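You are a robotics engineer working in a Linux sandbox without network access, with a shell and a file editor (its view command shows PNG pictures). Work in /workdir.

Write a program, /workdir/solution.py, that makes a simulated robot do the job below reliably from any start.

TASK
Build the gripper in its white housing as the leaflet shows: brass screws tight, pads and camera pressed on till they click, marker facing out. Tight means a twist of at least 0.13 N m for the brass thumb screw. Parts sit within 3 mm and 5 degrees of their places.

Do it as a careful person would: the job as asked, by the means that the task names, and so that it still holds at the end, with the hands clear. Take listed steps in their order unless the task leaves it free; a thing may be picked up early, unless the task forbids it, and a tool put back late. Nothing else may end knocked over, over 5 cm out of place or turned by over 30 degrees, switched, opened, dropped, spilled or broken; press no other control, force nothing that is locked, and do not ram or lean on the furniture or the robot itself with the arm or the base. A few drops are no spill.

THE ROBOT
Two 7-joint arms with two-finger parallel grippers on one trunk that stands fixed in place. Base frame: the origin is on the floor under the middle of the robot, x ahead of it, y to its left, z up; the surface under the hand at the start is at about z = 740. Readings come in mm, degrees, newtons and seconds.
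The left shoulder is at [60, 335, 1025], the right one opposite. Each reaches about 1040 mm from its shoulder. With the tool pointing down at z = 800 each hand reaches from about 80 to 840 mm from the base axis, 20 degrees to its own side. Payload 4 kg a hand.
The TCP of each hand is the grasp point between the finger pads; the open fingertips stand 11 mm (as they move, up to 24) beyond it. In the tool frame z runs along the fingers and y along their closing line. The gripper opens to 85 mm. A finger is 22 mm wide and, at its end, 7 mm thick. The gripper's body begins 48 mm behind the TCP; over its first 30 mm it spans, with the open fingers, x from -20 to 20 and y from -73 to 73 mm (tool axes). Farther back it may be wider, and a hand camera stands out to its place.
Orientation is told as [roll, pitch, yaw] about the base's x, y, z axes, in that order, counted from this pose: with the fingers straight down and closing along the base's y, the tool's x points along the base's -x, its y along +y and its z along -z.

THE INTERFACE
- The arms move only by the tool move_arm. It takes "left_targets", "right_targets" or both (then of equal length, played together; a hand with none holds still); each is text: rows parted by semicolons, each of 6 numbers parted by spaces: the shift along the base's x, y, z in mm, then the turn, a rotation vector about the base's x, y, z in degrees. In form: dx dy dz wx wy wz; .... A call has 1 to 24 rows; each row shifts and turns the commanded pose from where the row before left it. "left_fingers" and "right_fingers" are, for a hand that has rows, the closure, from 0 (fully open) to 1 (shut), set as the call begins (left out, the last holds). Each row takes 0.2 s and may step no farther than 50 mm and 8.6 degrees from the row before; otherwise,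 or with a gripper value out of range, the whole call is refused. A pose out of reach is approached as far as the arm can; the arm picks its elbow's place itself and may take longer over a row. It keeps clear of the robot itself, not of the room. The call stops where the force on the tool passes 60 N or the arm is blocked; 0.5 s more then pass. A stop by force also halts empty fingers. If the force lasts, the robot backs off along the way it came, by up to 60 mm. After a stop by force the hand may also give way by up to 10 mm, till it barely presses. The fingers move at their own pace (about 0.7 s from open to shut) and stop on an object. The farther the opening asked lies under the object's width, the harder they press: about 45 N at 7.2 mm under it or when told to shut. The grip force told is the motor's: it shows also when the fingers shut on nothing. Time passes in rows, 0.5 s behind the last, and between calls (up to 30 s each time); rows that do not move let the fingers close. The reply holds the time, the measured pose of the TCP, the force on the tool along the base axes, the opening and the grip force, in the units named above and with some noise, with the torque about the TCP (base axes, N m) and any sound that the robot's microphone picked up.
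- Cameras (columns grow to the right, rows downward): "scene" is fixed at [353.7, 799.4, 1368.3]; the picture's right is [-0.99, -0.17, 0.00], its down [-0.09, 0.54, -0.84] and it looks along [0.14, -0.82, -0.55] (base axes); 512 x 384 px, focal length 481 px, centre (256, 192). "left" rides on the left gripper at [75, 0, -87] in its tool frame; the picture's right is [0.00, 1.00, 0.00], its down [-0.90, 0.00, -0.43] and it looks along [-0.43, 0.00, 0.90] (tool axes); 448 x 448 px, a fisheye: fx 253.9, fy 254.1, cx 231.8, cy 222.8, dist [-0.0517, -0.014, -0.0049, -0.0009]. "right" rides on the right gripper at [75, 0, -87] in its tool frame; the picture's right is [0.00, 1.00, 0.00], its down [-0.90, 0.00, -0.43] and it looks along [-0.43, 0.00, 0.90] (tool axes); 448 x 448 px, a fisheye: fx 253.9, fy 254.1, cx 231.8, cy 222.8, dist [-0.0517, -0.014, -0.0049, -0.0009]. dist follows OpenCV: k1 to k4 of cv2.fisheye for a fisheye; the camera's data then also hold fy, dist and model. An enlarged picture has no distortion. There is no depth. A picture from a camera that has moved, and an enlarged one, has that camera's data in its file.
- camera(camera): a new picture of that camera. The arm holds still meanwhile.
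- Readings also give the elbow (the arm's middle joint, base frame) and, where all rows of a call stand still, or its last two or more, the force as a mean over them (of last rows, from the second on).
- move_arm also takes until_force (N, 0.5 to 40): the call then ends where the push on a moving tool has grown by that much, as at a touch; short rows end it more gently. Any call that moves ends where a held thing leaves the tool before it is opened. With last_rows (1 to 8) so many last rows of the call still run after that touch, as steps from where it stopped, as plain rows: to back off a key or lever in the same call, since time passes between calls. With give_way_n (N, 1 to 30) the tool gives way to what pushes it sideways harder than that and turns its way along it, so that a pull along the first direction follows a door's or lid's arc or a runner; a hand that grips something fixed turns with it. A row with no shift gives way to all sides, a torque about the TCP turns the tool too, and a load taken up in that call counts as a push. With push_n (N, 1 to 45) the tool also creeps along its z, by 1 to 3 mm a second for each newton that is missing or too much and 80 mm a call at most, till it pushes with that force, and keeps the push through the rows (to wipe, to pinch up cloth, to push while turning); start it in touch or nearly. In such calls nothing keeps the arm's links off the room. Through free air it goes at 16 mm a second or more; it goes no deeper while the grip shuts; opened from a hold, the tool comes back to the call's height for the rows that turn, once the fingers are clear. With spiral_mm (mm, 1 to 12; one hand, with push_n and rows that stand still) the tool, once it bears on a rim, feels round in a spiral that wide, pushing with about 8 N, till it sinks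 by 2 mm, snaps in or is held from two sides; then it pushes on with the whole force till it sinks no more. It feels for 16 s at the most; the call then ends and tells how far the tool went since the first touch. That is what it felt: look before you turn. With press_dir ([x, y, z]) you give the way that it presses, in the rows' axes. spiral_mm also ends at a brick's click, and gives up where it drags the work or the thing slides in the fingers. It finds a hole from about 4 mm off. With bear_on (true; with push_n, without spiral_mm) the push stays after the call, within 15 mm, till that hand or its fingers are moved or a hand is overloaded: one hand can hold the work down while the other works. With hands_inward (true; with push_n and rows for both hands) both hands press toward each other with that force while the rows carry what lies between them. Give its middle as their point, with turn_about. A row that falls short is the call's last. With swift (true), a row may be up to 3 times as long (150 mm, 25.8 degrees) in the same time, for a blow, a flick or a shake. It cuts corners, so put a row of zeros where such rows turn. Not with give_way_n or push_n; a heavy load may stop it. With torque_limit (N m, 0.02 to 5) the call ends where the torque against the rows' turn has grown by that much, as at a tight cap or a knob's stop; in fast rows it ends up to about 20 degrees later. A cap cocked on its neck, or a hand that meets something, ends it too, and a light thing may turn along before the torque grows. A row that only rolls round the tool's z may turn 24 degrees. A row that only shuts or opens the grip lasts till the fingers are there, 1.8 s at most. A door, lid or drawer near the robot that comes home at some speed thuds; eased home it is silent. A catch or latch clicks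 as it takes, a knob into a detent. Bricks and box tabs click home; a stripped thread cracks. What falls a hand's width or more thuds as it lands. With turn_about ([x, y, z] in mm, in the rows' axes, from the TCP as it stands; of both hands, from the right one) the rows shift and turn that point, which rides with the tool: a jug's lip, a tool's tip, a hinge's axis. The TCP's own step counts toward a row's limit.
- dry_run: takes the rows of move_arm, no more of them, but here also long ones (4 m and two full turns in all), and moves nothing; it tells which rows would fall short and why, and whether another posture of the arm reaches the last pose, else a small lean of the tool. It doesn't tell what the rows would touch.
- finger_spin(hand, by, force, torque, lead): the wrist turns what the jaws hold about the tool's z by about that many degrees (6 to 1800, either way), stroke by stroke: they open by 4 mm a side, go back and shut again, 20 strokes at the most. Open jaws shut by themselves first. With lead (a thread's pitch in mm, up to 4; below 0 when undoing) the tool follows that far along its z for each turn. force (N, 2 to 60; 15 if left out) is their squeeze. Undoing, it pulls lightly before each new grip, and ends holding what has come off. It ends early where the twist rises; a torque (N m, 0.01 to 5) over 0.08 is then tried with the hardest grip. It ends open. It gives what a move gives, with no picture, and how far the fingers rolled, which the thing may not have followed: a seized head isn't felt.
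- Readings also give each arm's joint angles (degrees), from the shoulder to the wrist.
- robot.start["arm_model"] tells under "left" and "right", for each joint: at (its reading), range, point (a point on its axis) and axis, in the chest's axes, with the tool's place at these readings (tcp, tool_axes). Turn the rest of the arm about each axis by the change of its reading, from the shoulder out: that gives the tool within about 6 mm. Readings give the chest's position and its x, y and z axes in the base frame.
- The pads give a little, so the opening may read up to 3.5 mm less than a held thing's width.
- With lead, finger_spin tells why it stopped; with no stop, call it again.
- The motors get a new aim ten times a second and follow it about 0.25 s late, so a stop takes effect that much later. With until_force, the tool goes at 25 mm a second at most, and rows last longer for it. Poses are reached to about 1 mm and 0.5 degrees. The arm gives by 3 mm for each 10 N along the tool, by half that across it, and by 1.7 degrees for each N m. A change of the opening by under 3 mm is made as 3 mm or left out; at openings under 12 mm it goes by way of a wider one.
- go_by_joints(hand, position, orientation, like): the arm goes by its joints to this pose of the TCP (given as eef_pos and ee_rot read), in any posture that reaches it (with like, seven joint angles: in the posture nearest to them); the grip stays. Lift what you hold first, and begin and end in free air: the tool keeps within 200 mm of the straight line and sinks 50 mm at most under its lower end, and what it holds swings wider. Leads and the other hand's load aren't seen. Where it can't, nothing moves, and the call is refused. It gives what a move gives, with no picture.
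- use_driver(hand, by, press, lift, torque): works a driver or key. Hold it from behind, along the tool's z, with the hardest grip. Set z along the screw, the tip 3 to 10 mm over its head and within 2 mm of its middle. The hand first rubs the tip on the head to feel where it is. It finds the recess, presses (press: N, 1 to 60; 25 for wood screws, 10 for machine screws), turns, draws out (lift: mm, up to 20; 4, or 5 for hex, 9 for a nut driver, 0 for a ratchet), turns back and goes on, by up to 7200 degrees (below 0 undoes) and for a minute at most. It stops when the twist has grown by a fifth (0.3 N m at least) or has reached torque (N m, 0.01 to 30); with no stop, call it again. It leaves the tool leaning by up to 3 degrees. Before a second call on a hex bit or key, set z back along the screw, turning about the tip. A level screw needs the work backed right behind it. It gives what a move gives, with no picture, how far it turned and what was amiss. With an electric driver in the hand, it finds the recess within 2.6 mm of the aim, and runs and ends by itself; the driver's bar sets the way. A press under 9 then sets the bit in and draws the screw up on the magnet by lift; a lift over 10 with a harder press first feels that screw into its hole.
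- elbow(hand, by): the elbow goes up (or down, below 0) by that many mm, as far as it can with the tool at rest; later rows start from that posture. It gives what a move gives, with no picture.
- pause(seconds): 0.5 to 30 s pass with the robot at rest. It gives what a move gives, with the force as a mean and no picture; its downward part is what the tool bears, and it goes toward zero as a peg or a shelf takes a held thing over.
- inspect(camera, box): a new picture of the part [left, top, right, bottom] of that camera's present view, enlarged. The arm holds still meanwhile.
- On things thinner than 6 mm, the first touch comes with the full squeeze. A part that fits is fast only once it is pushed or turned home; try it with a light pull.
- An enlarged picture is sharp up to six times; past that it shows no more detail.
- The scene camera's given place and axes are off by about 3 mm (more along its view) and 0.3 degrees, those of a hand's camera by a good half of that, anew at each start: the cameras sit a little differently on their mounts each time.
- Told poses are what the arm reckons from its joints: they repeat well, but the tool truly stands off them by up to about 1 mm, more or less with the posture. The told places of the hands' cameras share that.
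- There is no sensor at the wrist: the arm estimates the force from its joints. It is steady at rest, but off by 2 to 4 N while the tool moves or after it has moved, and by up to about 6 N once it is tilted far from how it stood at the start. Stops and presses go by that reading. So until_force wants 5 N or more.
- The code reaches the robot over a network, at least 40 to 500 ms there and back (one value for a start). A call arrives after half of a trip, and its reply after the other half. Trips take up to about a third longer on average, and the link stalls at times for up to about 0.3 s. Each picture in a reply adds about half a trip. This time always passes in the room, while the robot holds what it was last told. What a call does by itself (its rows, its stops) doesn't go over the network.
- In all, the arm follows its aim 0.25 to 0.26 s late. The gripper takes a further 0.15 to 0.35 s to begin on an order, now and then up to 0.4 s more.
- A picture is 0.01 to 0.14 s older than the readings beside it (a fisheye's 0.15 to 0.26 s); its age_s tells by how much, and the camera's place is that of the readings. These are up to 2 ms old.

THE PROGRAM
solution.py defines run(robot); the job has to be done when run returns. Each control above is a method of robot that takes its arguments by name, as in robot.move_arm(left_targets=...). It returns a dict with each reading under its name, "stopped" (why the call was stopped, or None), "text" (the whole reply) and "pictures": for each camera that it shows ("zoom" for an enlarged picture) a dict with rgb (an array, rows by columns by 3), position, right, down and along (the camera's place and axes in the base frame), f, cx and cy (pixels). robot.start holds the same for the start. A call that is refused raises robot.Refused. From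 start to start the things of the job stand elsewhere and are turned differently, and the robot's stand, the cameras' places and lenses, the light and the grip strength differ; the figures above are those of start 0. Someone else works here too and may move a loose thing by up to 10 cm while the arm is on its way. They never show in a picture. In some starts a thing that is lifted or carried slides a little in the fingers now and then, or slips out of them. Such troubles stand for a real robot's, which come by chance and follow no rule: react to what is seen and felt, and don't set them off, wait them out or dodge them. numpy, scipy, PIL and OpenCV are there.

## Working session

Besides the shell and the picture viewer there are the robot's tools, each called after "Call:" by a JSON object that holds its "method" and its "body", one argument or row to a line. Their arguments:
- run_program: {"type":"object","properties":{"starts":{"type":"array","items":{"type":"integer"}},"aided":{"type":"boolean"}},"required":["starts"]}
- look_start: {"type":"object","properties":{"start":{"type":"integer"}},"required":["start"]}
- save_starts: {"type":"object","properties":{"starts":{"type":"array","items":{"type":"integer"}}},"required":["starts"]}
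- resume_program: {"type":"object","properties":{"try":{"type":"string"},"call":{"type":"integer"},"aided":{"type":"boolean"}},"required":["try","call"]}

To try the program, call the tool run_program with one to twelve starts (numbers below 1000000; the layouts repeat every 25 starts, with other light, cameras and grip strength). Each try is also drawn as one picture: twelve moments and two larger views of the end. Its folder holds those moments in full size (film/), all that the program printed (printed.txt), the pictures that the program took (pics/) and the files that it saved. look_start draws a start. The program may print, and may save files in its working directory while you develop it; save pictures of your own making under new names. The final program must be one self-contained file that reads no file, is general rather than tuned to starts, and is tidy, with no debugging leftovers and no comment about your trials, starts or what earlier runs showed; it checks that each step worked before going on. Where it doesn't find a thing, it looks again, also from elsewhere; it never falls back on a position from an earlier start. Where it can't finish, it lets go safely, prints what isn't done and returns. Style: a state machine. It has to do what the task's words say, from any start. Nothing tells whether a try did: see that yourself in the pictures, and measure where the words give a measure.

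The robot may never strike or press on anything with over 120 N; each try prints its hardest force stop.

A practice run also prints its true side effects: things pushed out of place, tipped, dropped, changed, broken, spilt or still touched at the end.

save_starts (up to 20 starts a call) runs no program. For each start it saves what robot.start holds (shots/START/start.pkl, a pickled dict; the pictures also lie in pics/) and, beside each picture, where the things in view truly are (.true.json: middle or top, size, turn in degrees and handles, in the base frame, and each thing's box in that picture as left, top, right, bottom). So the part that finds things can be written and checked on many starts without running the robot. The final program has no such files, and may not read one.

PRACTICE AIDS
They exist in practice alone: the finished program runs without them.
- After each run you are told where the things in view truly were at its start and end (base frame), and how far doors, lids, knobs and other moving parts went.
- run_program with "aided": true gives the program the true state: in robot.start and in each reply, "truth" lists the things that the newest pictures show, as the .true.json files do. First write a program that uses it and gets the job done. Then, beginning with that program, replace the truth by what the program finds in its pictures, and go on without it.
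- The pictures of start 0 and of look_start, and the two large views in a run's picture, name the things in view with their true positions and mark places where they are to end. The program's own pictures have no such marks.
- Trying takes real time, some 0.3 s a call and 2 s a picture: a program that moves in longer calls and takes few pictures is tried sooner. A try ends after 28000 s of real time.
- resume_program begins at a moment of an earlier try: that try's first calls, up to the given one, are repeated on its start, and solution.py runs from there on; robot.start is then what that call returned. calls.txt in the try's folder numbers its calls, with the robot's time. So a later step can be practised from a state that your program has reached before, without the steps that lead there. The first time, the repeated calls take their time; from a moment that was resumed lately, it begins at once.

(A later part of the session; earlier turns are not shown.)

```bash
cd /workdir && cat src/b_shapes.py
```

```text
# ----------------------------------------------------------------------------------------------
# Shapes: what a thing looks like (edges, coloured spots) and the room that it takes (solids).
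# ----------------------------------------------------------------------------------------------

MAT, LIGHT, DARK, ORANGE, BRASS = range(5)
SIDES = (-1, 1)


def box_solid(xs, ys, zs):
    """A convex solid is 14 rows (n, d), with n.p <= d inside."""
    low, high = np.sort([xs, ys, zs], axis=1).T
    planes = np.r_[np.c_[np.eye(3), high], np.c_[-np.eye(3), -low]]
    return planes[np.arange(14) % 6]


def box_skin(xs, ys, zs, step):
    """Points all over the faces of a box."""
    axes = [np.linspace(a, b, int(np.ceil(abs(b - a) / step)) + 1) for a, b in (xs, ys, zs)]
    grid = np.stack(np.meshgrid(*axes, indexing="ij"), axis=-1)
    skin = np.ones(grid.shape[:3], bool)
    skin[1:-1, 1:-1, 1:-1] = False
    return grid[skin]


def placed(solids, T):
    normals = solids[..., :3] @ T[:3, :3].T
    return np.concatenate([normals, (solids[..., 3] + normals @ T[:3, 3])[..., None]], axis=-1)


def joined(solids):
    return np.concatenate([np.zeros((0, 14, 4)), *solids])


def hidden(points, eye, solids, shrink=0.15):
    """Which of the points one of the solids hides from the eye."""
    if not len(solids):
        return np.zeros(len(points), bool)
    planes = solids.reshape(-1, 4)
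    outside = points @ planes[:, :3].T - planes[:, 3] + shrink
    rate = (eye - points) @ planes[:, :3].T
    rate[np.abs(rate) < 1e-9] = 1e-9
    crossing = -outside / rate
    enter = np.where(rate < 0, crossing, 0).reshape(len(points), -1, 14).max(axis=2)
    leave = np.where(rate > 0, crossing, 1).reshape(len(points), -1, 14).min(axis=2)
    return (np.maximum(enter, 0) < leave).any(axis=1)


def gap(points, solids):
    """The least distance from the points to the solids; near corners it comes out too small."""
    middle = points.mean(axis=0)
    radius = np.linalg.norm(points - middle, axis=1).max()
    least = 50.0
    for solid in solids[(solids[..., :3] @ middle - solids[..., 3]).max(axis=1) < radius + least]:
        least = min(least, (solid[:, :3] @ points.T - solid[:, 3:]).max(axis=0).min())
    return least


class Shape:
    def __init__(self, step):
        self.step = step
        self.points, self.directions = np.zeros((0, 3)), np.zeros((0, 3))
        self.spots, self.colours = np.zeros((0, 3)), np.zeros(0, int)
        self.solids, self.skin = joined([]), np.zeros((0, 3))
        self.rods = []

    def line(self, a, b):
        a, b = np.array(a, float), np.array(b, float)
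        count = max(3, int(norm(b - a) / self.step))
        self.points = np.r_[self.points, np.linspace(a, b, count + 2)[1:-1]]
        self.directions = np.r_[self.directions, np.tile(unit(b - a), (count, 1))]

    def rectangle(self, xs, ys, z, corner=0.0):
        (x0, x1), (y0, y1) = sorted(xs), sorted(ys)
        for y in ys:
            self.line((x0 + corner, y, z), (x1 - corner, y, z))
        for x in xs:
            self.line((x, y0 + corner, z), (x, y1 - corner, z))

    def uprights(self, xs, ys, zs):
        for x, y in itertools.product(xs, ys):
            self.line((x, y, zs[0]), (x, y, zs[1]))

    def circle(self, x, y, z, radius):
        angles = np.linspace(0, 2 * np.pi, max(10, int(2 * np.pi * radius / self.step)), endpoint=False)
        outward = np.c_[np.cos(angles), np.sin(angles), 0 * angles]
        self.points = np.r_[self.points, (x, y, z) + radius * outward]
        self.directions = np.r_[self.directions, np.cross(UP, outward)]

    def paint(self, colour, xs, ys, zs):
        spots = np.array(list(itertools.product(xs, ys, zs)), float)
        self.spots = np.r_[self.spots, spots]
        self.colours = np.r_[self.colours, np.full(len(spots), colour)]

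    def paint_ring(self, colour, radius, z):
        for angle in np.radians(np.arange(0, 360, 45)):
            self.paint(colour, [radius * np.cos(angle)], [radius * np.sin(angle)], [z])

    def box(self, xs, ys, zs):
        self.solids = np.r_[self.solids, [box_solid(xs, ys, zs)]]
        self.skin = np.r_[self.skin, box_skin(xs, ys, zs, 5.0)]

    def rod(self, radius, zs, outline=True):
        """A cylinder round the z axis."""
        angles = np.radians(np.arange(0, 360, 30))
        outward = np.c_[np.cos(angles), np.sin(angles), 0 * angles]
        planes = np.r_[np.c_[outward, np.full(12, 0.966 * radius)], [[0, 0, 1, zs[1]], [0, 0, -1, -zs[0]]]]
        self.solids = np.r_[self.solids, [planes]]
        self.skin = np.r_[self.skin, radius * outward + zs[0] * UP, radius * outward + zs[1] * UP]
        if outline:
            self.rods.append((radius, zs))

    def edges(self, eye):
        """Edge points and their directions, with the outlines that the rods show to this eye."""
        points, directions = [self.points], [self.directions]
        across = unit(np.cross(UP, eye))
        for (radius, zs), side in itertools.product(self.rods, SIDES):
            heights = np.arange(zs[0] + 1, zs[1] - 0.9, self.step)
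            points.append(side * radius * across + heights[:, None] * UP)
            directions.append(np.tile(UP, (len(heights), 1)))
        return np.concatenate(points), np.concatenate(directions)


def span(half):
    return -half, half


HOUSING_HEIGHT = 78.5
FLOOR = -10.5
POST_Y = 36.0
POST_TOP = FLOOR + 66
SCREW_Y = 72.0
TRAY_X = 44.0
SLOT_X = -36.0


def housing_shape():
    """The origin is the middle of its top face; the marker's slot is on -x, the camera's tray on +x."""
    s = Shape(3.0)
    s.rectangle(span(29), span(82), 0, corner=5)
    s.rectangle(span(25), span(46), 0)
    s.rectangle(span(14.55), span(14.55), FLOOR)
    s.line((-43, -26.5, -24), (-43, 26.5, -24))
    s.box(span(29), span(82), (-50, -43))
    s.box(span(45), span(46), (-HOUSING_HEIGHT, -68))
    s.box((-43, -29), span(26.5), (-42, -24))
    s.box((29, 58.5), span(24.4), (-20, -8))
    for k in SIDES:
        s.circle(0, k * SCREW_Y, 0, 2.4)
        s.line((-43, k * 26.5, -24), (-30, k * 26.5, -24))
        s.line((31, k * 24.4, -8), (58, k * 24.4, -8))
        s.box(span(29), (k * 14.55, k * 82), (-50, FLOOR))
        s.box((k * 14.55, k * 29), span(82), (-50, FLOOR))
        s.box(span(29), (k * 46, k * 82), (-50, 0))
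        s.box((k * 25, k * 29), span(82), (-50, 0))
        s.box(span(10), (k * 16.5, k * 21.5), (FLOOR - 1, -1))
    s.paint(LIGHT, (-22, 0, 22), (-77, -62, -52, 52, 62, 77), [0])
    s.paint(DARK, (38, 50), (-15, 0, 15), [-8])
    s.paint(DARK, [-40], (-15, 0, 15), [-24])
    return s


def motor_shape():
    s = Shape(2.0)
    s.rectangle(span(13.7), span(13.7), 31.8, corner=1)
    s.rectangle(span(14), span(14), 26.8, corner=1)
    s.rectangle(span(14), span(14), 2, corner=1)
    s.uprights(span(14), span(14), (4, 26))
    s.circle(0, 0, 49, 3.5)
    for x, y in itertools.product(span(10.5), span(10.5)):
        s.circle(x, y, 32, 1.6)
    s.box(span(14), span(14), (0, 26.8))
    s.box(span(13.7), span(13.7), (0, 31.8))
    s.rod(4, (31, 48.5), outline=False)
    s.paint(LIGHT, (-11, -6, 6, 11), (-5.5, 5.5), [32])
    s.paint(LIGHT, (-5.5, 5.5), (-11, 11), [32])
    s.paint(DARK, span(14), (-7, 7), [15])
    s.paint(DARK, (-7, 7), span(14), [15])
    return s


def pinion_shape():
    s = Shape(1.5)
    s.circle(0, 0, 21, 7.55)
    s.circle(0, 0, 21, 4.24)
    for angle, k in itertools.product(range(0, 360, 30), SIDES):
        s.line(turn(z=angle) @ (10, k * 0.55, 10), turn(z=angle) @ (13.5, k * 0.27, 10))
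    s.rod(8, (0, 20.5), outline=False)
    s.rod(14, (0, 9.9), outline=False)
    s.paint_ring(BRASS, 6, 21)
    s.paint_ring(BRASS, 9.5, 10)
    s.paint(DARK, span(1), span(1), [21])
    return s


def jaw_shape():
    """The origin is under the post; the rack runs from there along -y, on the -x side."""
    s = Shape(2.0)
    s.line((-24.6, -58, 10), (-24.6, 4, 10))
    s.line((-24.6, -58, 10), (-14.7, -58, 10))
    s.line((-24.6, 4, 10), (-8, 4, 10))
    s.line((-14.7, -4, 10), (-8, -4, 10))
    s.uprights(span(8), span(3.95), (12, 62))
    s.rectangle(span(6.8), span(2.8), 66)
    for tooth in -51.8 + 2 * np.pi * np.arange(8):
        s.line((-14.7, tooth + 1, 10), (-14.7, tooth + 4, 10))
        for k in SIDES:
            s.line((-14.7, tooth + k * 0.65, 10), (-10.3, tooth + k * 0.35, 10))
    s.box((-24.6, -14.7), (-58, 4), (0, 10))
    s.box((-15, 8), span(4), (0, 10))
    s.box(span(8), span(3.95), (0, 64.5))
    s.paint(LIGHT, (-22, -17.5), np.linspace(-54, 0, 7), [10])
    s.paint(LIGHT, (-3, 3), [0], [66])
    return s


def cover_shape():
    s = Shape(3.0)
    s.rectangle(span(29), span(82), 5, corner=5)
    s.circle(0, 0, 5, 8.5)
    for k in SIDES:
        s.circle(0, k * SCREW_Y, 5, 2.75)
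        s.circle(-k * 18, k * 56, 5, 2.1)
        s.rectangle(span(8.75), (k * 21.6, k * 46.4), 5)
        s.box((k * 8.75, k * 29), span(82), (0, 5))
        s.box(span(29), (k * 46.4, k * 82), (0, 5))
    s.paint(DARK, (-23, -14, 14, 23), (-75, -45, -15, 15, 45, 75), [5])
    return s


def screw_shape():
    s = Shape(1.2)
    s.circle(0, 0, 25.6, 8.55)
    s.circle(0, 0, 16, 8.9)
    s.circle(0, 0, 0.3, 2.3)
    s.rod(8.9, (16, 25.3))
    s.rod(5, (10, 16), outline=False)
    s.rod(2.4, (0, 10))
    s.paint_ring(BRASS, 6.5, 26)
    s.paint(BRASS, span(1.5), span(1.5), [26])
    return s


def pad_shape():
    s = Shape(1.5)
    s.rectangle(span(11.25), span(7.25), 22, corner=1)
    s.rectangle(span(11.25), span(7.25), 0.3, corner=1)
    s.uprights(span(11.25), span(7.25), (1, 19))
    s.box(span(11.25), span(7.25), (0, 22))
    s.paint(ORANGE, (-8, 0, 8), (-4, 0, 4), [22])
    s.paint(ORANGE, span(11.25), span(3), (5, 15))
    s.paint(ORANGE, span(6), span(7.25), (5, 15))
    return s


def camera_shape():
    s = Shape(2.0)
    s.rectangle(span(11), span(21), 25, corner=1)
    s.rectangle(span(11), span(21), 0.5, corner=1)
    s.uprights(span(11), span(21), (3, 23))
    for k in SIDES:
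        s.circle(0, k * 11, 26, 3.92)
        s.circle(0, k * 11, 25.8, 5.8)
        s.paint(LIGHT, span(3.45), k * 11 + np.array(span(3.45)), [26])
    s.box(span(11), span(21), (0, 25))
    s.paint(DARK, span(8), (-18, -6, 6, 18), [25])
    s.paint(DARK, [0], [0], [25])
    s.paint(DARK, span(11), span(12), [12])
    return s


MARKER_MIDDLE, MARKER_HALF = 37.15, 17.56


def marker_shape():
    """The printed face looks along -x."""
    s = Shape(2.0)
    s.rectangle(span(4), span(23), 60)
    s.rectangle(span(4), span(23), 0)
    s.uprights(span(4), span(23), (1, 59))
    for k in SIDES:
        edge = MARKER_MIDDLE + k * MARKER_HALF
        s.line((-4.15, -MARKER_HALF, edge), (-4.15, MARKER_HALF, edge))
        s.line((-4.15, k * MARKER_HALF, MARKER_MIDDLE - MARKER_HALF), (-4.15, k * MARKER_HALF, MARKER_MIDDLE + MARKER_HALF))
    s.box(span(4), span(23), (0, 60))
    s.paint(LIGHT, span(1.5), np.linspace(-20, 20, 6), [60])
    s.paint(DARK, [-4.15], span(15), MARKER_MIDDLE + np.array([-15, 0, 15]))
    return s


def marker_holder_shape():
    """The origin is that of the marker plate that stands in it."""
    s = Shape(3.0)
    s.box(span(16), span(30), (-4, 0))
    s.box(span(7.5), span(26.5), (-4, 10))
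    return s


def leaflet_shape():
    """The origin is the middle of its lower edge; z runs up the sheet, and the print looks along -x."""
    s = Shape(8.0)
    s.line((0, -190, 0), (0, 190, 0))
    for k in SIDES:
        s.line((0, k * 190, 0), (0, k * 190, 70))
    s.box((0, 150), span(190), (0, 310))
    s.paint(LIGHT, [0], np.linspace(-185, 185, 12), [3])
    s.paint(MAT, [0], np.linspace(-185, 185, 12), [-8])
    return s


def tip_reach(opening):
    """How far the fingertips stand beyond the TCP."""
    return float(np.interp(opening, (0, 17, 34, 47, 60, 73, 85), (23.8, 24.0, 22.8, 21.2, 18.7, 15.0, 10.6)))


def finger_boxes(opening):
    """The fingers' ends in the tool frame."""
    tip, inner = tip_reach(opening), opening / 2
    return [box for k in SIDES for box in ((span(11), (k * inner, k * (inner + 7.3)), (tip - 38, tip)),
                                           (span(7.5), (k * (inner + 7), k * (inner + 13.5)), (tip - 42, tip - 4)))]


def finger_solids(opening):
    """What of the hand may stand in its own camera's way."""
    tip, inner = tip_reach(opening), opening / 2
    links = [box for k in SIDES for box in ((span(19.5), (k * (inner + 1), k * (inner + 14)), (-50, tip - 39)),
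                                            (span(14), (k * (inner + 7), k * (inner + 32)), (-50, tip - 43)))]
    return np.array([box_solid(*box) for box in finger_boxes(opening) + links + [(span(20), span(74), (-92, -48))]])


@functools.lru_cache(maxsize=None)
def gripper_skin(opening):
    """Points all over the hand: fingers, their links, the body, the camera and the wrist."""
    tip, inner = tip_reach(opening), opening / 2
    swing = np.radians(39 - 46 * opening / 85)
    knuckle, elbow = (inner + 7.5, tip - 44.5), (inner + 25.5, tip - 51)
    crank = (30.6 + 31.7 * np.cos(swing), -84 + 31.7 * np.sin(swing))
    ring = 6.5 * np.array([(np.cos(a), np.sin(a)) for a in np.radians(np.arange(0, 360, 45))])
    points = [box_skin(*box, 7.0) for box in finger_boxes(opening)]
    for a, b, half in (((13.2, -78), knuckle, 19.5), (knuckle, elbow, 14), (elbow, crank, 14), (crank, (30.6, -84), 14)):
        outline = (np.linspace(a, b, 2 + int(norm(np.subtract(a, b)) / 9))[:, None] + ring).reshape(-1, 2)
        points += [np.c_[np.full(len(outline), x), outline * (k, 1)] for x in (-half, 0, half) for k in SIDES]
    body = [(span(20), span(40), (-80, -62)), (span(42), span(42), (-300, -78)), ((-56, -25), span(18), (-120, -82)),
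            ((55, 98), span(16), (-120, -78)), ((40, 98), span(46), (-168, -128))]
    return np.concatenate(points + [box_skin(*box, 14.0) for box in body])
```

```bash
cd /workdir && cat src/c_vision.py
```

```text
# ----------------------------------------------------------------------------------------------
# Vision: a shape is first searched for by its edges and colours, then fitted to the edges.
# ----------------------------------------------------------------------------------------------

EDGE_BINS = 8
NOTHING = joined([])


def ramp(value, low, high):
    return np.clip((value - low) / (high - low), 0, 1)


def tints(image):
    """Redness, blueness and brightness, all logarithmic."""
    logs = np.log(image + 6.0)
    return logs[..., 0] - logs[..., 1], logs[..., 2] - logs[..., 1], logs.mean(axis=-1)


class View:
    """An enlarged picture from a hand's camera."""

    def __init__(self, picture, tool, mount, opening, mat_tint):
        self.rgb = np.asarray(picture["rgb"])
        self.f, self.centre = picture["f"], np.array([picture["cx"], picture["cy"]])
        self.size = np.array(self.rgb.shape[1::-1])
        self.smooth = cv2.GaussianBlur(self.rgb.astype(np.float32), (0, 0), 1.0)
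        self.tool, self.camera = tool, tool @ mount
        self.fingers = placed(finger_solids(opening), tool)
        self.mat_tint = mat_tint or self.measure_mat()
        self.feature_maps = {}

    @property
    def eye(self):
        return self.camera[:3, 3]

    def measure_mat(self):
        """The redness and blueness of the green mat, which is the least red of the large areas in sight."""
        red, blue, _ = tints(self.smooth[::4, ::4])
        green = np.abs(red - np.percentile(red, 12)) < 0.04
        return np.median(red[green]), np.median(blue[green])

    def project(self, points):
        local = apply(inv(self.camera), points)
        return self.centre + self.f * local[..., :2] / np.maximum(local[..., 2:], 1.0)

    def at_height(self, pixels, z):
        rays = np.c_[(np.atleast_2d(pixels) - self.centre) / self.f, np.ones(len(np.atleast_2d(pixels)))]
        rays = rays @ self.camera[:3, :3].T
        return self.eye + rays * ((z - self.eye[2]) / rays[:, 2])[:, None]

    def mm_per_pixel(self, point):
        return apply(inv(self.camera), point)[2] / self.f

    def shows(self, points, solids=NOTHING, border=4):
        pixels = self.project(points)
        inside = ((pixels > border) & (pixels < self.size - 1 - border)).all(axis=1)
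        return inside & ~hidden(points, self.eye, solids) & ~hidden(points, self.eye, self.fingers, shrink=-0.5)

    def edges(self, shape, T, others):
        """The shape's edge points in sight, and the edges' normals in the picture."""
        points, directions = shape.edges(apply(inv(T), self.eye))
        world = apply(T, points)
        along = self.project(world + 0.1 * directions @ T[:3, :3].T) - self.project(world)
        broadside = np.linalg.norm(along, axis=1) * self.mm_per_pixel(T[:3, 3]) > 0.02
        seen = broadside & self.shows(world, joined([placed(shape.solids, T), others]))
        return points[seen], unit(along[seen]) @ np.array([[0, 1], [-1, 0]])

    def colours(self):
        """How far each pixel has each colour, judged against the mat."""
        red, blue, bright = tints(cv2.GaussianBlur(self.smooth, (0, 0), 0.7))
        red, blue = red - self.mat_tint[0], blue - self.mat_tint[1]
        glare = ramp(self.smooth[..., 1], 215, 240) * ramp(self.smooth[..., 2], 150, 200)
        mat = ramp(np.hypot(red, 0.6 * blue), 0.17, 0.09) * (1 - glare)
        bright = bright - (np.percentile(bright[mat > 0.5], 60) if (mat > 0.5).mean() > 0.03 else np.log(100.0))
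        grey = ramp(blue, -0.45, -0.25)
        light = np.maximum(glare, grey * ramp(red, 0.12, 0.2) * ramp(bright, -0.2, 0.1))
        dark = np.maximum(ramp(bright, -0.6, -1.0), grey * ramp(red, 0.14, 0.24) * ramp(bright, 0.25, -0.05))
        warm = ramp(blue, -0.25, -0.5)
        orange = warm * ramp(red, 0.75, 0.95)
        brass = warm * ramp(red, 1.0, 0.8)
        return np.array([mat, light, dark, orange, brass], np.float32)

    def features(self, shrink):
        """At a coarser scale: the colours, then the edge strength in each direction."""
        if shrink not in self.feature_maps:
            size = tuple(np.round(self.size / shrink).astype(int))
            image = cv2.resize(np.sqrt(self.rgb.astype(np.float32)), size, interpolation=cv2.INTER_AREA)
            image = cv2.GaussianBlur(image, (0, 0), 0.7)
            across, down = (cv2.Sobel(image, cv2.CV_32F, *order) / 8 for order in ((1, 0), (0, 1)))
            angles = np.arange(EDGE_BINS) * np.pi / EDGE_BINS
            slopes = np.array([np.linalg.norm(across * np.cos(a) + down * np.sin(a), axis=2) for a in angles])
            strength = np.maximum(slopes - np.roll(slopes, EDGE_BINS // 2, axis=0), 0)
            maps = [cv2.resize(colour, size, interpolation=cv2.INTER_AREA) for colour in self.colours]
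            maps += [cv2.GaussianBlur(s / (s + 0.2), (0, 0), 0.8) * 1.4 for s in strength]
            self.feature_maps[shrink] = np.array(maps, np.float32)
        return self.feature_maps[shrink]


def grid(*ranges):
    """All shifts within (half width, step) along x, y and z."""
    axes = [np.arange(-round(half / step), round(half / step) + 1) * step for half, step in ranges]
    return np.array(list(itertools.product(*axes)), np.float32)


def table_grid(half, step=1.0):
    return grid((half, step), (half, step), (0, 1))


def scan(view, shape, starts, shifts, others=NOTHING, grain=0.7):
    """The best of the poses 'starts', each under every shift, and its score (about 0 to 1)."""
    shrink = max(1.0, round(2 * grain / view.mm_per_pixel(starts[0][:3, 3])) / 2)
    maps = view.features(shrink)
    rows, columns = maps.shape[1:]
    scale = np.array([columns, rows]) / view.size
    moves = (shifts @ view.camera[:3, :3]).astype(np.float32)
    best = 0.0, starts[0]
    for T in starts:
        points, normals = view.edges(shape, T, others)
        spots = view.shows(apply(T, shape.spots), joined([placed(shape.solids, T), others]))
        if len(points) < 12:
            continue
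        chosen = np.linspace(0, len(points) - 1, min(len(points), 70)).astype(int)
        bins = np.round(np.arctan2(normals[chosen, 1], normals[chosen, 0]) / np.pi * EDGE_BINS).astype(int)
        channel = np.r_[len(view.colours) + bins % EDGE_BINS, shape.colours[spots]]
        weight = np.r_[np.full(len(chosen), 0.6 / max(len(chosen), 30)), np.full(spots.sum(), 0.4 / max(spots.sum(), 4))]
        local = apply(inv(view.camera) @ T, np.r_[points[chosen], shape.spots[spots]]).astype(np.float32)
        depth = np.float32(view.f) / (local[:, 2] + moves[:, 2:])
        u, v = (np.clip(((local[:, i] + moves[:, i:i + 1]) * depth + np.float32(view.centre[i] + 0.5))
                        * np.float32(scale[i]), 0, limit - 1).astype(np.int32) for i, limit in enumerate((columns, rows)))
        scores = maps.ravel()[(channel * rows + v) * columns + u] @ weight.astype(np.float32)
        k = scores.argmax()
        if scores[k] > best[0]:
            best = float(scores[k]), pose(T[:3, 3] + shifts[k], T[:3, :3])
    return best


def nearest_edges(view, pixels, normals, reach):
    """Along each normal, the offset of the best edge within reach, and whether there is one."""
    steps = np.arange(-reach - 1, reach + 1.01, 0.5)
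    tangents = normals[:, ::-1] * (1, -1)
    samples = (pixels[:, None, None] + steps[:, None, None] * normals[:, None, None]
               + np.array([-1.5, 0, 1.5])[:, None] * tangents[:, None, None]).reshape(len(pixels), -1, 2)
    profile = cv2.remap(view.smooth, samples.astype(np.float32), None, cv2.INTER_LINEAR, borderMode=cv2.BORDER_REPLICATE)
    profile = profile.reshape(len(pixels), len(steps), 3, 3).mean(axis=2)
    slope = np.linalg.norm(profile[:, 2:] - profile[:, :-2], axis=2)
    before, here, after = slope[:, :-2], slope[:, 1:-1], slope[:, 2:]
    merit = here * ((here >= before) & (here > after)) * np.exp(-0.5 * (steps[2:-2] / reach) ** 2)
    rows, k = np.arange(len(pixels)), merit.argmax(axis=1)
    a, b, c = before[rows, k], here[rows, k], after[rows, k]
    return steps[2:-2][k] + 0.25 * (a - c) / np.minimum(a - 2 * b + c, -1e-6), merit[rows, k] > 2.5


@dataclass
class Fit:
    pose: np.ndarray
    support: float      # the share of the edge points in sight that lie on an edge of the picture
    count: int          # how many are in sight
    colour: float       # how well the spots in sight have their colours


def fit(view, shape, start, prior, sigma, others=NOTHING, axes=np.eye(3), reach=1.5):
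    """Lay the shape's edges on the picture's; sigma says how far, along axes, the pose may be from prior."""
    T = start
    stiffness = np.kron(np.eye(2), axes.T) / np.array(sigma, float)[:, None]
    scale = view.mm_per_pixel(start[:3, 3])
    finest = max(2.0, 0.25 / scale)
    for pixels_reach in np.geomspace(max(reach / scale, finest), finest, 5):
        points, normals = view.edges(shape, T, others)
        if len(points) < 8:
            return Fit(start, 0.0, len(points), 0.0)
        pixels = view.project(apply(T, points))
        offsets, found = nearest_edges(view, pixels, normals, pixels_reach)
        targets = pixels + offsets[:, None] * normals
        noise = max(0.25, 0.04 / scale) * np.sqrt(max(len(points), 20) / 20)
        for _ in range(4):
            world = apply(T, points)
            local = apply(inv(view.camera), world)
            miss = ((targets - view.project(world)) * normals).sum(axis=1)
            pull = np.c_[normals, -(normals * local[:, :2]).sum(axis=1) / local[:, 2]] * view.f / local[:, 2:]
            pull = pull @ view.camera[:3, :3].T
            jacobian = np.c_[pull, np.radians(np.cross(world - T[:3, 3], pull))]
            weight = found / np.sqrt(1 + (3.5 * miss / pixels_reach) ** 2) / noise
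            system = np.r_[jacobian * weight[:, None], stiffness]
            wanted = np.r_[miss * weight, stiffness @ step_between(T, prior)]
            T = nudged(T, np.linalg.lstsq(system, wanted, rcond=None)[0])
    support = np.mean(found & (np.abs(miss) < 0.4 * finest))
    return Fit(T, float(support), len(points), colour_match(view, shape, T, others))


def colour_match(view, shape, T, others=NOTHING):
    world = apply(T, shape.spots)
    seen = view.shows(world, joined([placed(shape.solids, T), others]))
    u, v = np.round(view.project(world[seen])).astype(int).T
    return float(view.colours[shape.colours[seen], v, u].mean()) if seen.any() else 0.5


def blobs(view, colour, z, spacing, limit=40):
    """Places at height z where a patch of this colour stands out from what is round it."""
    scale = view.mm_per_pixel(view.at_height(view.size / 2, z)[0])
    shrink = max(1.0, 1.5 / scale)
    small = cv2.resize(view.colours[colour], None, fx=1 / shrink, fy=1 / shrink, interpolation=cv2.INTER_AREA)
    unit_px = 1 / (scale * shrink)
    response = (cv2.GaussianBlur(small, (0, 0), 0.22 * spacing * unit_px)
                - cv2.GaussianBlur(small, (0, 0), 2.2 * spacing * unit_px))
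    found = []
    while len(found) < limit and response.max() > 0.2:
        v, u = np.unravel_index(response.argmax(), response.shape)
        found.append(view.at_height((np.array([u, v]) + 0.5) * shrink, z)[0])
        cv2.circle(response, (int(u), int(v)), int(spacing * unit_px), 0, -1)
    return found
```

```bash
cd /workdir && cat src/d_hand.py
```

```text
# ----------------------------------------------------------------------------------------------
# One arm with its gripper and its camera.
# ----------------------------------------------------------------------------------------------

DOWN = np.diag([-1.0, 1.0, -1.0])
WRIST_LENGTH = 309.5
LONGEST_REACH, SHORTEST_REACH = 728.0, 270.0
ELBOW_UP = (-23, 6, 0, 97, 0, 76, 114)
FULL_OPENING = 85.0
STILL = np.zeros(6)


class Trouble(Exception):
    """A step did not go as planned."""


class Dropped(Trouble):
    """The part has left the fingers."""


def tool_rotation(yaw, lean=(0.0, 0.0)):
    """Fingers down, turned by yaw, then leaned by a level rotation vector."""
    return Rotation.from_rotvec([*lean, 0], degrees=True).as_matrix() @ turn(z=yaw) @ DOWN


def tool_yaw(T):
    return np.degrees(np.arctan2(-T[..., 1, 0] - T[..., 0, 1], T[..., 1, 1] - T[..., 0, 0]))


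def tool_lean(T):
    return unit(np.array([T[1, 2], -T[0, 2]])) * (180 - tilt_of(T))


def bearing(v):
    return np.degrees(np.arctan2(v[..., 1], v[..., 0]))


def shift(x=0.0, y=0.0, z=0.0):
    return np.array([x, y, z, 0, 0, 0], float)


def as_text(rows):
    return "; ".join(" ".join(f"{value:.3f}" for value in row) for row in rows)


class Hand:
    def __init__(self, robot, side):
        self.robot, self.side = robot, side
        self.sign = 1 if side == "left" else -1
        self.shoulder = np.add((60, self.sign * 335, 0), robot.start["chest position"])
        self.home = pose((380, self.sign * 470, 1060), tool_rotation(self.sign * 90))
        self.lens = robot.start["pictures"][side]
        self.note(robot.start)
        self.aim = self.tool.copy()
        self.told_mount = inv(self.tool) @ self.told_camera(self.lens)
        self.mount = self.told_mount.copy()
        self.mat_tint = None
        self.housing = None
        self.rested = True

    @staticmethod
    def told_camera(picture):
        axes = np.c_[picture["right"], picture["down"], picture["along"]]
        return pose(picture["position"], Rotation.from_matrix(axes).as_matrix())

    def note(self, reply):
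        self.tool = pose(reply[self.side + "_eef_pos"], turn(*reply[self.side + "_ee_rot"]) @ DOWN)
        self.force = np.array(reply[self.side + "_force"])
        self.torque = np.array(reply[self.side + "_wrist_torque"])
        self.opening = reply[self.side + "_opening"]
        self.squeeze = reply[self.side + "_finger_force"]

    def call(self, control, **arguments):
        reply = getattr(self.robot, control)(**arguments)
        if self.side + "_eef_pos" in reply:
            self.note(reply)
        return reply

    def rest(self, seconds=0.5):
        """Lets the arm come to rest; when it is free, that also shows where it was last told to be."""
        self.call("pause", seconds=seconds)
        if not self.rested and norm(self.force) < 5:
            error = step_between(self.aim, self.tool)
            self.aim = nudged(self.aim, error * (0.8 if norm(error[:3]) > 1.5 else 0.3))
        self.rested = True

    # Reach

    def arm_span(self, T):
        """From the shoulder to the wrist; T may be a stack of poses, here and in the next two."""
        return T[..., :3, 3] - WRIST_LENGTH * T[..., :3, 2] - self.shoulder

    def winding(self, T):
        """How far round its range, 0 to 360, the wrist stands; at 180 the camera is away from the shoulder."""
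        return self.sign * (tool_yaw(T) - bearing(self.arm_span(T))) % 360

    def strain(self, T):
        """How awkward the pose is for the arm; infinite if it is out of reach."""
        length, twist = np.linalg.norm(self.arm_span(T), axis=-1), np.abs(self.winding(T) - 180)
        return np.where((length > SHORTEST_REACH) & (length < LONGEST_REACH) & (twist < 150),
                        np.maximum(length - 690, 0) / 25 + (twist / 120) ** 2, np.inf)

    def within_reach(self, T):
        """T, drawn in toward the shoulder or pushed out from it where the arm needs that."""
        span_now = self.arm_span(T)
        level = norm(span_now[:2])
        limits = np.sqrt(np.maximum(np.square([SHORTEST_REACH, LONGEST_REACH]) - span_now[2] ** 2, 0))
        return nudged(T, shift(*(span_now[:2] * (np.clip(level, *limits) / level - 1))))

    # Motion

    def play(self, rows, opening=None, **options):
        """One call of move_arm; keeps track of the commanded pose."""
        if opening is not None:
            options[self.side + "_fingers"] = float(np.clip(1 - opening / FULL_OPENING, 0, 1))
        reply = self.call("move_arm", **{self.side + "_targets": as_text(rows)}, **options)
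        self.rested = False
        for row in rows:
            self.aim = nudged(self.aim, row)
        if reply["stopped"] or "push_n" in options or "out of reach" in reply["text"]:
            self.aim = self.tool.copy()
        return reply

    def between(self, A, B, step):
        """Poses from A to B, no more than step mm or 8 degrees apart, with the wrist inside its range."""
        a, b = (np.r_[T[:3, 3], bearing(self.arm_span(T)) + self.sign * self.winding(T), tool_lean(T)] for T in (A, B))
        count = int(max(1, np.ceil(norm((b - a)[:3]) / step), np.ceil((abs(b[3] - a[3]) + norm((b - a)[4:])) / 8)))
        poses = [pose(p[:3], tool_rotation(p[3], p[4:])) for p in np.linspace(a, b, count + 1)[1:]]
        return [self.within_reach(T) for T in poses[:-1]] + [B]

    def follow(self, poses, opening=None, **options):
        """Moves through the poses, and makes up for it once if the hand ends beside the last."""
        for _ in range(2):
            rows = [step_between(A, B) for A, B in zip([self.aim] + poses, poses)]
            for first in range(0, len(rows), 24):
                reply = self.play(rows[first:first + 24], opening, **options)
                if reply["stopped"]:
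                    raise Trouble(f"the {self.side} hand stopped: {reply['stopped']}")
                if "out of reach" in reply["text"]:
                    raise Trouble(f"the {self.side} hand can't reach its goal")
            error = step_between(self.tool, poses[-1])
            if norm(error[:3]) < 3 and norm(error[3:]) < 2:
                return
            D('made up', error)
            self.rest()
            self.aim = self.tool.copy()
            poses = self.between(self.aim, poses[-1], 10.0)
        raise Trouble(f"the {self.side} hand is held off its goal")

    def go(self, goal, step=30.0, opening=None, **options):
        self.follow(self.between(self.aim, goal, step), opening, **options)

    def go_home_by_joints(self):
        """Takes up the elbow-up posture that all other moves count on; only for use high over the table."""
        self.call("go_by_joints", hand=self.side, position=self.home[:3, 3].tolist(),
                  orientation=[0, 0, self.sign * 90], like=list(ELBOW_UP))
        self.aim = self.home.copy()

    def lower(self, distance, force=6.0, step=2.0):
        """Straight down until a touch; tells whether there was one."""
        count = int(np.clip(np.ceil(distance / step), 1, 24))
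        return bool(self.play([shift(z=-distance / count)] * count, until_force=force)["stopped"])

    def set_opening(self, opening):
        self.play([STILL], opening)
        for _ in range(4):
            before = self.opening
            self.rest()
            if abs(self.opening - before) < 0.3:
                break

    # Pictures

    def fisheye_pixels(self, points):
        x, y, z = apply(inv(self.tool @ self.mount), points).T
        angle = np.arctan2(np.hypot(x, y), z)
        radius = angle * (1 + sum(k * angle ** (2 * i + 2) for i, k in enumerate(self.lens["dist"])))
        radius = radius / np.maximum(np.hypot(x, y), 1e-9)
        return np.c_[self.lens["cx"] + self.lens["f"] * x * radius, self.lens["cy"] + self.lens["fy"] * y * radius]

    def look(self, points, margin):
        """An enlarged picture that holds these points, with a margin in mm."""
        if not self.rested:
            self.rest()
        points = np.atleast_2d(points)
        pixels = self.fisheye_pixels(points)
        pad = margin * self.lens["f"] / norm(points.mean(axis=0) - (self.tool @ self.mount)[:3, 3])
        middle = (pixels.min(axis=0) + pixels.max(axis=0)) / 2
        half = max(np.ptp(pixels, axis=0).max() / 2 + pad, 30)
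        size = np.array(self.lens["rgb"].shape[1::-1])
        middle = np.clip(middle, 70, size - 70)
        box = np.r_[np.maximum(middle - half, 30), np.minimum(middle + half, size - 30)]
        picture = self.call("inspect", camera=self.side, box=[int(b) for b in box])["pictures"]["zoom"]
        tool = pose(self.tool[:3, 3], self.told_camera(picture)[:3, :3] @ self.told_mount[:3, :3].T)
        view = View(picture, tool, self.mount, self.opening, self.mat_tint)
        self.mat_tint = view.mat_tint
        return view

    def vantage(self, point, distance, winding=180.0, lean=13.0):
        """A tool pose that shows the point clear of the fingers; it leans away from the shoulder as far as it must."""
        outward = bearing(point - self.shoulder)
        for more in range(0, 45, 3):
            rotation = tool_rotation(outward + self.sign * winding, turn(z=outward)[:2, 1] * -(lean + more))
            sight = rotation @ self.mount[:3, :3] @ unit(np.array([0, -0.22, 1]))
            T = pose(point - distance * sight - rotation @ self.mount[:3, 3], rotation)
            if norm(self.arm_span(T)) < LONGEST_REACH:
                break
        return self.within_reach(T)
```

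```bash
cd /workdir && cat src/e_world.py
```

```text
# ----------------------------------------------------------------------------------------------
# The parts of the kit, how they are gripped and where they go.
# ----------------------------------------------------------------------------------------------

@dataclass(frozen=True, eq=False)
class Kind:
    name: str
    shape: Shape
    period: float           # it looks the same after this turn about its z; 0 if it is round
    ways: tuple             # (yaw of the tool, width) for each way to grip it
    grip_z: float           # the middle of the grip
    tip_z: float            # the fingertips stay above this
    seats: tuple            # (x, y, z, yaw) in the housing's frame
    mouth: float            # the height of its origin, in the housing's frame, when it begins to go in
    stand: float = 0.0      # how high above the mat it is laid out
    slides: tuple = (0, -4, 4, -7, 7)    # how far from its middle it may be gripped
    lean: float = 35.0      # how far the tool may lean about the closing line

    @property
    def height(self):
        return self.shape.skin[:, 2].max()

    def alike(self, T):
        """All poses that show the part as T does."""
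        return [T @ flat(0, 0, 0, yaw) for yaw in np.arange(0, 360, self.period or 15)]


def all_round(width):
    return tuple((yaw, width) for yaw in range(0, 360, 15))


def across_y(width):
    return (0, width), (180, width)


def across_x(width):
    return (90, width), (270, width)


MOTOR = Kind("motor", motor_shape(), 90, across_x(8) + across_y(8), 43, 34.5, ((0, 0, FLOOR - 32, 0),), FLOOR,
             lean=28)
PINION = Kind("pinion", pinion_shape(), 30, all_round(16), 17, 12, ((0, 0, FLOOR, 0),), 6.5, lean=28)
JAW = Kind("jaw", jaw_shape(), 360, across_y(8), 54, 42, ((0, POST_Y, FLOOR, 0), (0, -POST_Y, FLOOR, 180)), 0)
COVER = Kind("cover", cover_shape(), 180, across_x(58), 3, 0.4, ((0, 0, 0, 0),), POST_TOP, stand=12,
             slides=(0, -20, 20, -65, 65), lean=14)
SCREW = Kind("screw", screw_shape(), 0, all_round(18), 21, 14, ((0, SCREW_Y, 0, 0), (0, -SCREW_Y, 0, 0)), 5, lean=28)
PAD = Kind("pad", pad_shape(), 180, across_x(22.5) + across_y(14.5), 15, 7,
           ((0, POST_Y, POST_TOP - 18, 0), (0, -POST_Y, POST_TOP - 18, 0)), POST_TOP, slides=(0, -5, 5, -10, 10))
CAMERA = Kind("camera", camera_shape(), 180, across_y(42), 19, 12, ((TRAY_X, 0, -17, 0),), -8)
MARKER = Kind("marker plate", marker_shape(), 360, across_x(8), 55, 48, ((SLOT_X, 0, -40, 0),), -24, stand=4, lean=28)
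ORDER = (MOTOR, PINION, JAW, JAW, COVER, SCREW, SCREW, PAD, PAD, CAMERA, MARKER)
LEAST_ROOM = 1.8
HOUSING, LEAFLET, MARKER_HOLDER = housing_shape(), leaflet_shape(), marker_holder_shape()


@dataclass(eq=False)
class Part:
    kind: Kind
    pose: np.ndarray            # in the base frame while it is loose
    seat: np.ndarray = None     # in the housing's frame once it is in
    fast: bool = False          # seated, and tightened or pressed home where it needs that


@dataclass
class Plan:
    hand: Hand
    grip: np.ndarray            # the tool's pose in the part's frame
    width: float
    seat: np.ndarray            # where the part goes, in the housing's frame
    cost: float
    detour: float = 0.0         # how far to the side the hand comes down, to get under an overhang

    @property
    def open_to_take(self):
        return min(self.width + 11, FULL_OPENING)

    @property
    def open_to_leave(self):
        return self.width + 7


@functools.lru_cache(maxsize=None)
def grips(kind):
    """Every way of holding the part: the tool's poses in the part's frame, the widths and the costs."""
    found = []
    leans = [k * lean for lean in (3.5, 7, 10.5, 14, 21, 28, 35, 45) if lean <= kind.lean for k in SIDES]
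    for (yaw, width), slide, lean in itertools.product(kind.ways, kind.slides, [0] + leans):
        rotation = turn(z=yaw) @ turn(y=lean) @ DOWN
        angle = np.radians(abs(lean))
        beyond = (kind.grip_z - kind.tip_z - 11 * np.sin(angle)) / np.cos(angle)
        middle = turn(z=yaw) @ (slide, 0, kind.grip_z)
        found.append((pose(middle + (beyond - tip_reach(width)) * rotation[:, 2], rotation), width,
                      abs(lean) / 7 + (lean / 14) ** 2 + 3 * abs(slide) / max(kind.slides)))
    return tuple(np.array(column) for column in zip(*found))


def way_out(take, detour, height):
    """Poses from the grip on a loose part, first aside between the fingers' planes and then up."""
    aside = nudged(take, shift(*(detour * unit(take[:2, 0])), 2))
    return ([aside] if detour else []) + [raised(aside, height)]


class World:
    """What is known of the things on the table."""

    def __init__(self):
        self.parts, self.fixtures = [], []

    def where(self, part, hand):
        return part.pose if part.seat is None else hand.housing @ part.seat

    def solids(self, hand, without=()):
        things = [thing for thing in [(HOUSING, hand.housing), *self.fixtures] if thing[0] not in without]
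        things += [(part.kind.shape, self.where(part, hand)) for part in self.parts if part not in without]
        return joined(placed(shape.solids, T) for shape, T in things)

    def loose(self, kind):
        return [part for part in self.parts if part.kind is kind and part.seat is None]

    def seated(self, kind):
        return [part for part in self.parts if part.kind is kind and part.seat is not None]

    def free_seats(self, kind):
        seats = [flat(*seat) for seat in kind.seats]
        return [T for T in seats if all(norm(T[:2, 3] - part.seat[:2, 3]) > 20 for part in self.seated(kind))]

    def room_to_take(self, part, plan, solids):
        """How clear the hand stays on its way to the part, and the detour that this needs."""
        take, skin = part.pose @ plan.grip, gripper_skin(round(plan.open_to_take))
        at_grip = gap(apply(take, skin), solids)
        if at_grip < LEAST_ROOM:
            return at_grip, 0.0
        load, housing = apply(inv(plan.grip), part.kind.shape.skin), placed(HOUSING.solids, plan.hand.housing)
        outward = np.sign(take[:2, 0] @ (take[:2, 3] - plan.hand.housing[:2, 3]))
        for detour in outward * np.array([0, 12, 24, 40]):
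            way = [way_out(take, detour, height)[-1] for height in (0, 12, 25, 40, 60, 80)]
            way.append(way_out(take, detour / 2, 0)[-1])
            room = min(gap(apply(T, skin), solids) for T in way)
            if room > min(at_grip - 0.5, 6) and all(gap(apply(T, load), housing) > 2.5 for T in way[1:-1]):
                return min(room, at_grip), detour
        return 0.0, 0.0

    def plan(self, part, hands, seats):
        """The cheapest way to take the part to one of the seats without a change of grip, or None."""
        poses, widths, costs = grips(part.kind)
        take, above = part.pose @ poses, pose((0, 0, 1)) - np.eye(4)
        lifts = np.array([max(part.kind.mouth - seat[2, 3], 0) + 25 for seat in seats])[:, None, None, None]
        totals = []
        for hand in hands:
            leave = (hand.housing @ np.array(seats))[:, None] @ poses
            totals.append(costs + np.maximum(hand.strain(take), hand.strain(take + 45 * above))
                          + np.maximum(hand.strain(leave), hand.strain(leave + lifts * above)))
        totals = np.array(totals)
        solids = [self.solids(hand, without=[part]) for hand in hands]
        best, rooms = None, {}
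        for h, s, g in zip(*np.unravel_index(np.argsort(totals, axis=None), totals.shape)):
            if totals[h, s, g] >= (best.cost if best else np.inf):
                break
            plan = Plan(hands[h], poses[g], widths[g], seats[s], totals[h, s, g])
            if (h, g) not in rooms:
                rooms[h, g] = self.room_to_take(part, plan, solids[h])
            room, plan.detour = rooms[h, g]
            plan.cost += max(10 - room, 0) ** 2 / 10 + abs(plan.detour) / 10
            if room >= LEAST_ROOM and (not best or plan.cost < best.cost):
                skin = apply(plan.hand.housing @ plan.seat @ plan.grip, gripper_skin(round(plan.open_to_leave)))
                room = min(gap(skin + height * UP, solids[h]) for height in (0, 20, 50))
                plan.cost += max(3 - room, 0)
                if room > 0.2 and (not best or plan.cost < best.cost):
                    best = plan
        return best

    def route(self, hand, goal, held=None, in_hand=None, opening=None):
        """Poses to the goal: up, across at the least height that is clear, and down."""
        solids = self.solids(hand, without=[held])
        skin = gripper_skin(round(max(hand.opening, opening or 0)))
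        if held:
            skin = np.r_[skin, apply(in_hand, held.kind.shape.skin)]
        step = 25.0 if held else 45.0
        start = hand.aim
        ends = [gap(apply(T, skin), solids) for T in (start, goal)]
        if norm(step_between(start, goal)) < 15 and min(ends) > 8:
            return hand.between(start, goal, step)
        floor = hand.housing[2, 3] - HOUSING_HEIGHT + 25
        for rise in range(0, 260, 15):
            height = max(start[2, 3], goal[2, 3]) + rise
            up, over = (hand.within_reach(raised(T, height - T[2, 3])) for T in (start, goal))
            across = [apply(T, skin) for T in [up] + hand.between(up, over, 12.0)]
            if all(points[:, 2].min() > floor and gap(points, solids) > 11 for points in across):
                poses = []
                for A, B in ((start, up), (up, over), (over, goal)):
                    if norm(step_between(A, B)) > 0.01:
                        poses += hand.between(A, B, step) + [B, B]
                return poses[:-2] or [goal]
        raise Trouble("there is no clear way to the goal")

    def travel(self, hand, goal, held=None, in_hand=None, opening=None):
        hand.follow(self.route(hand, goal, held, in_hand, opening), opening)
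```

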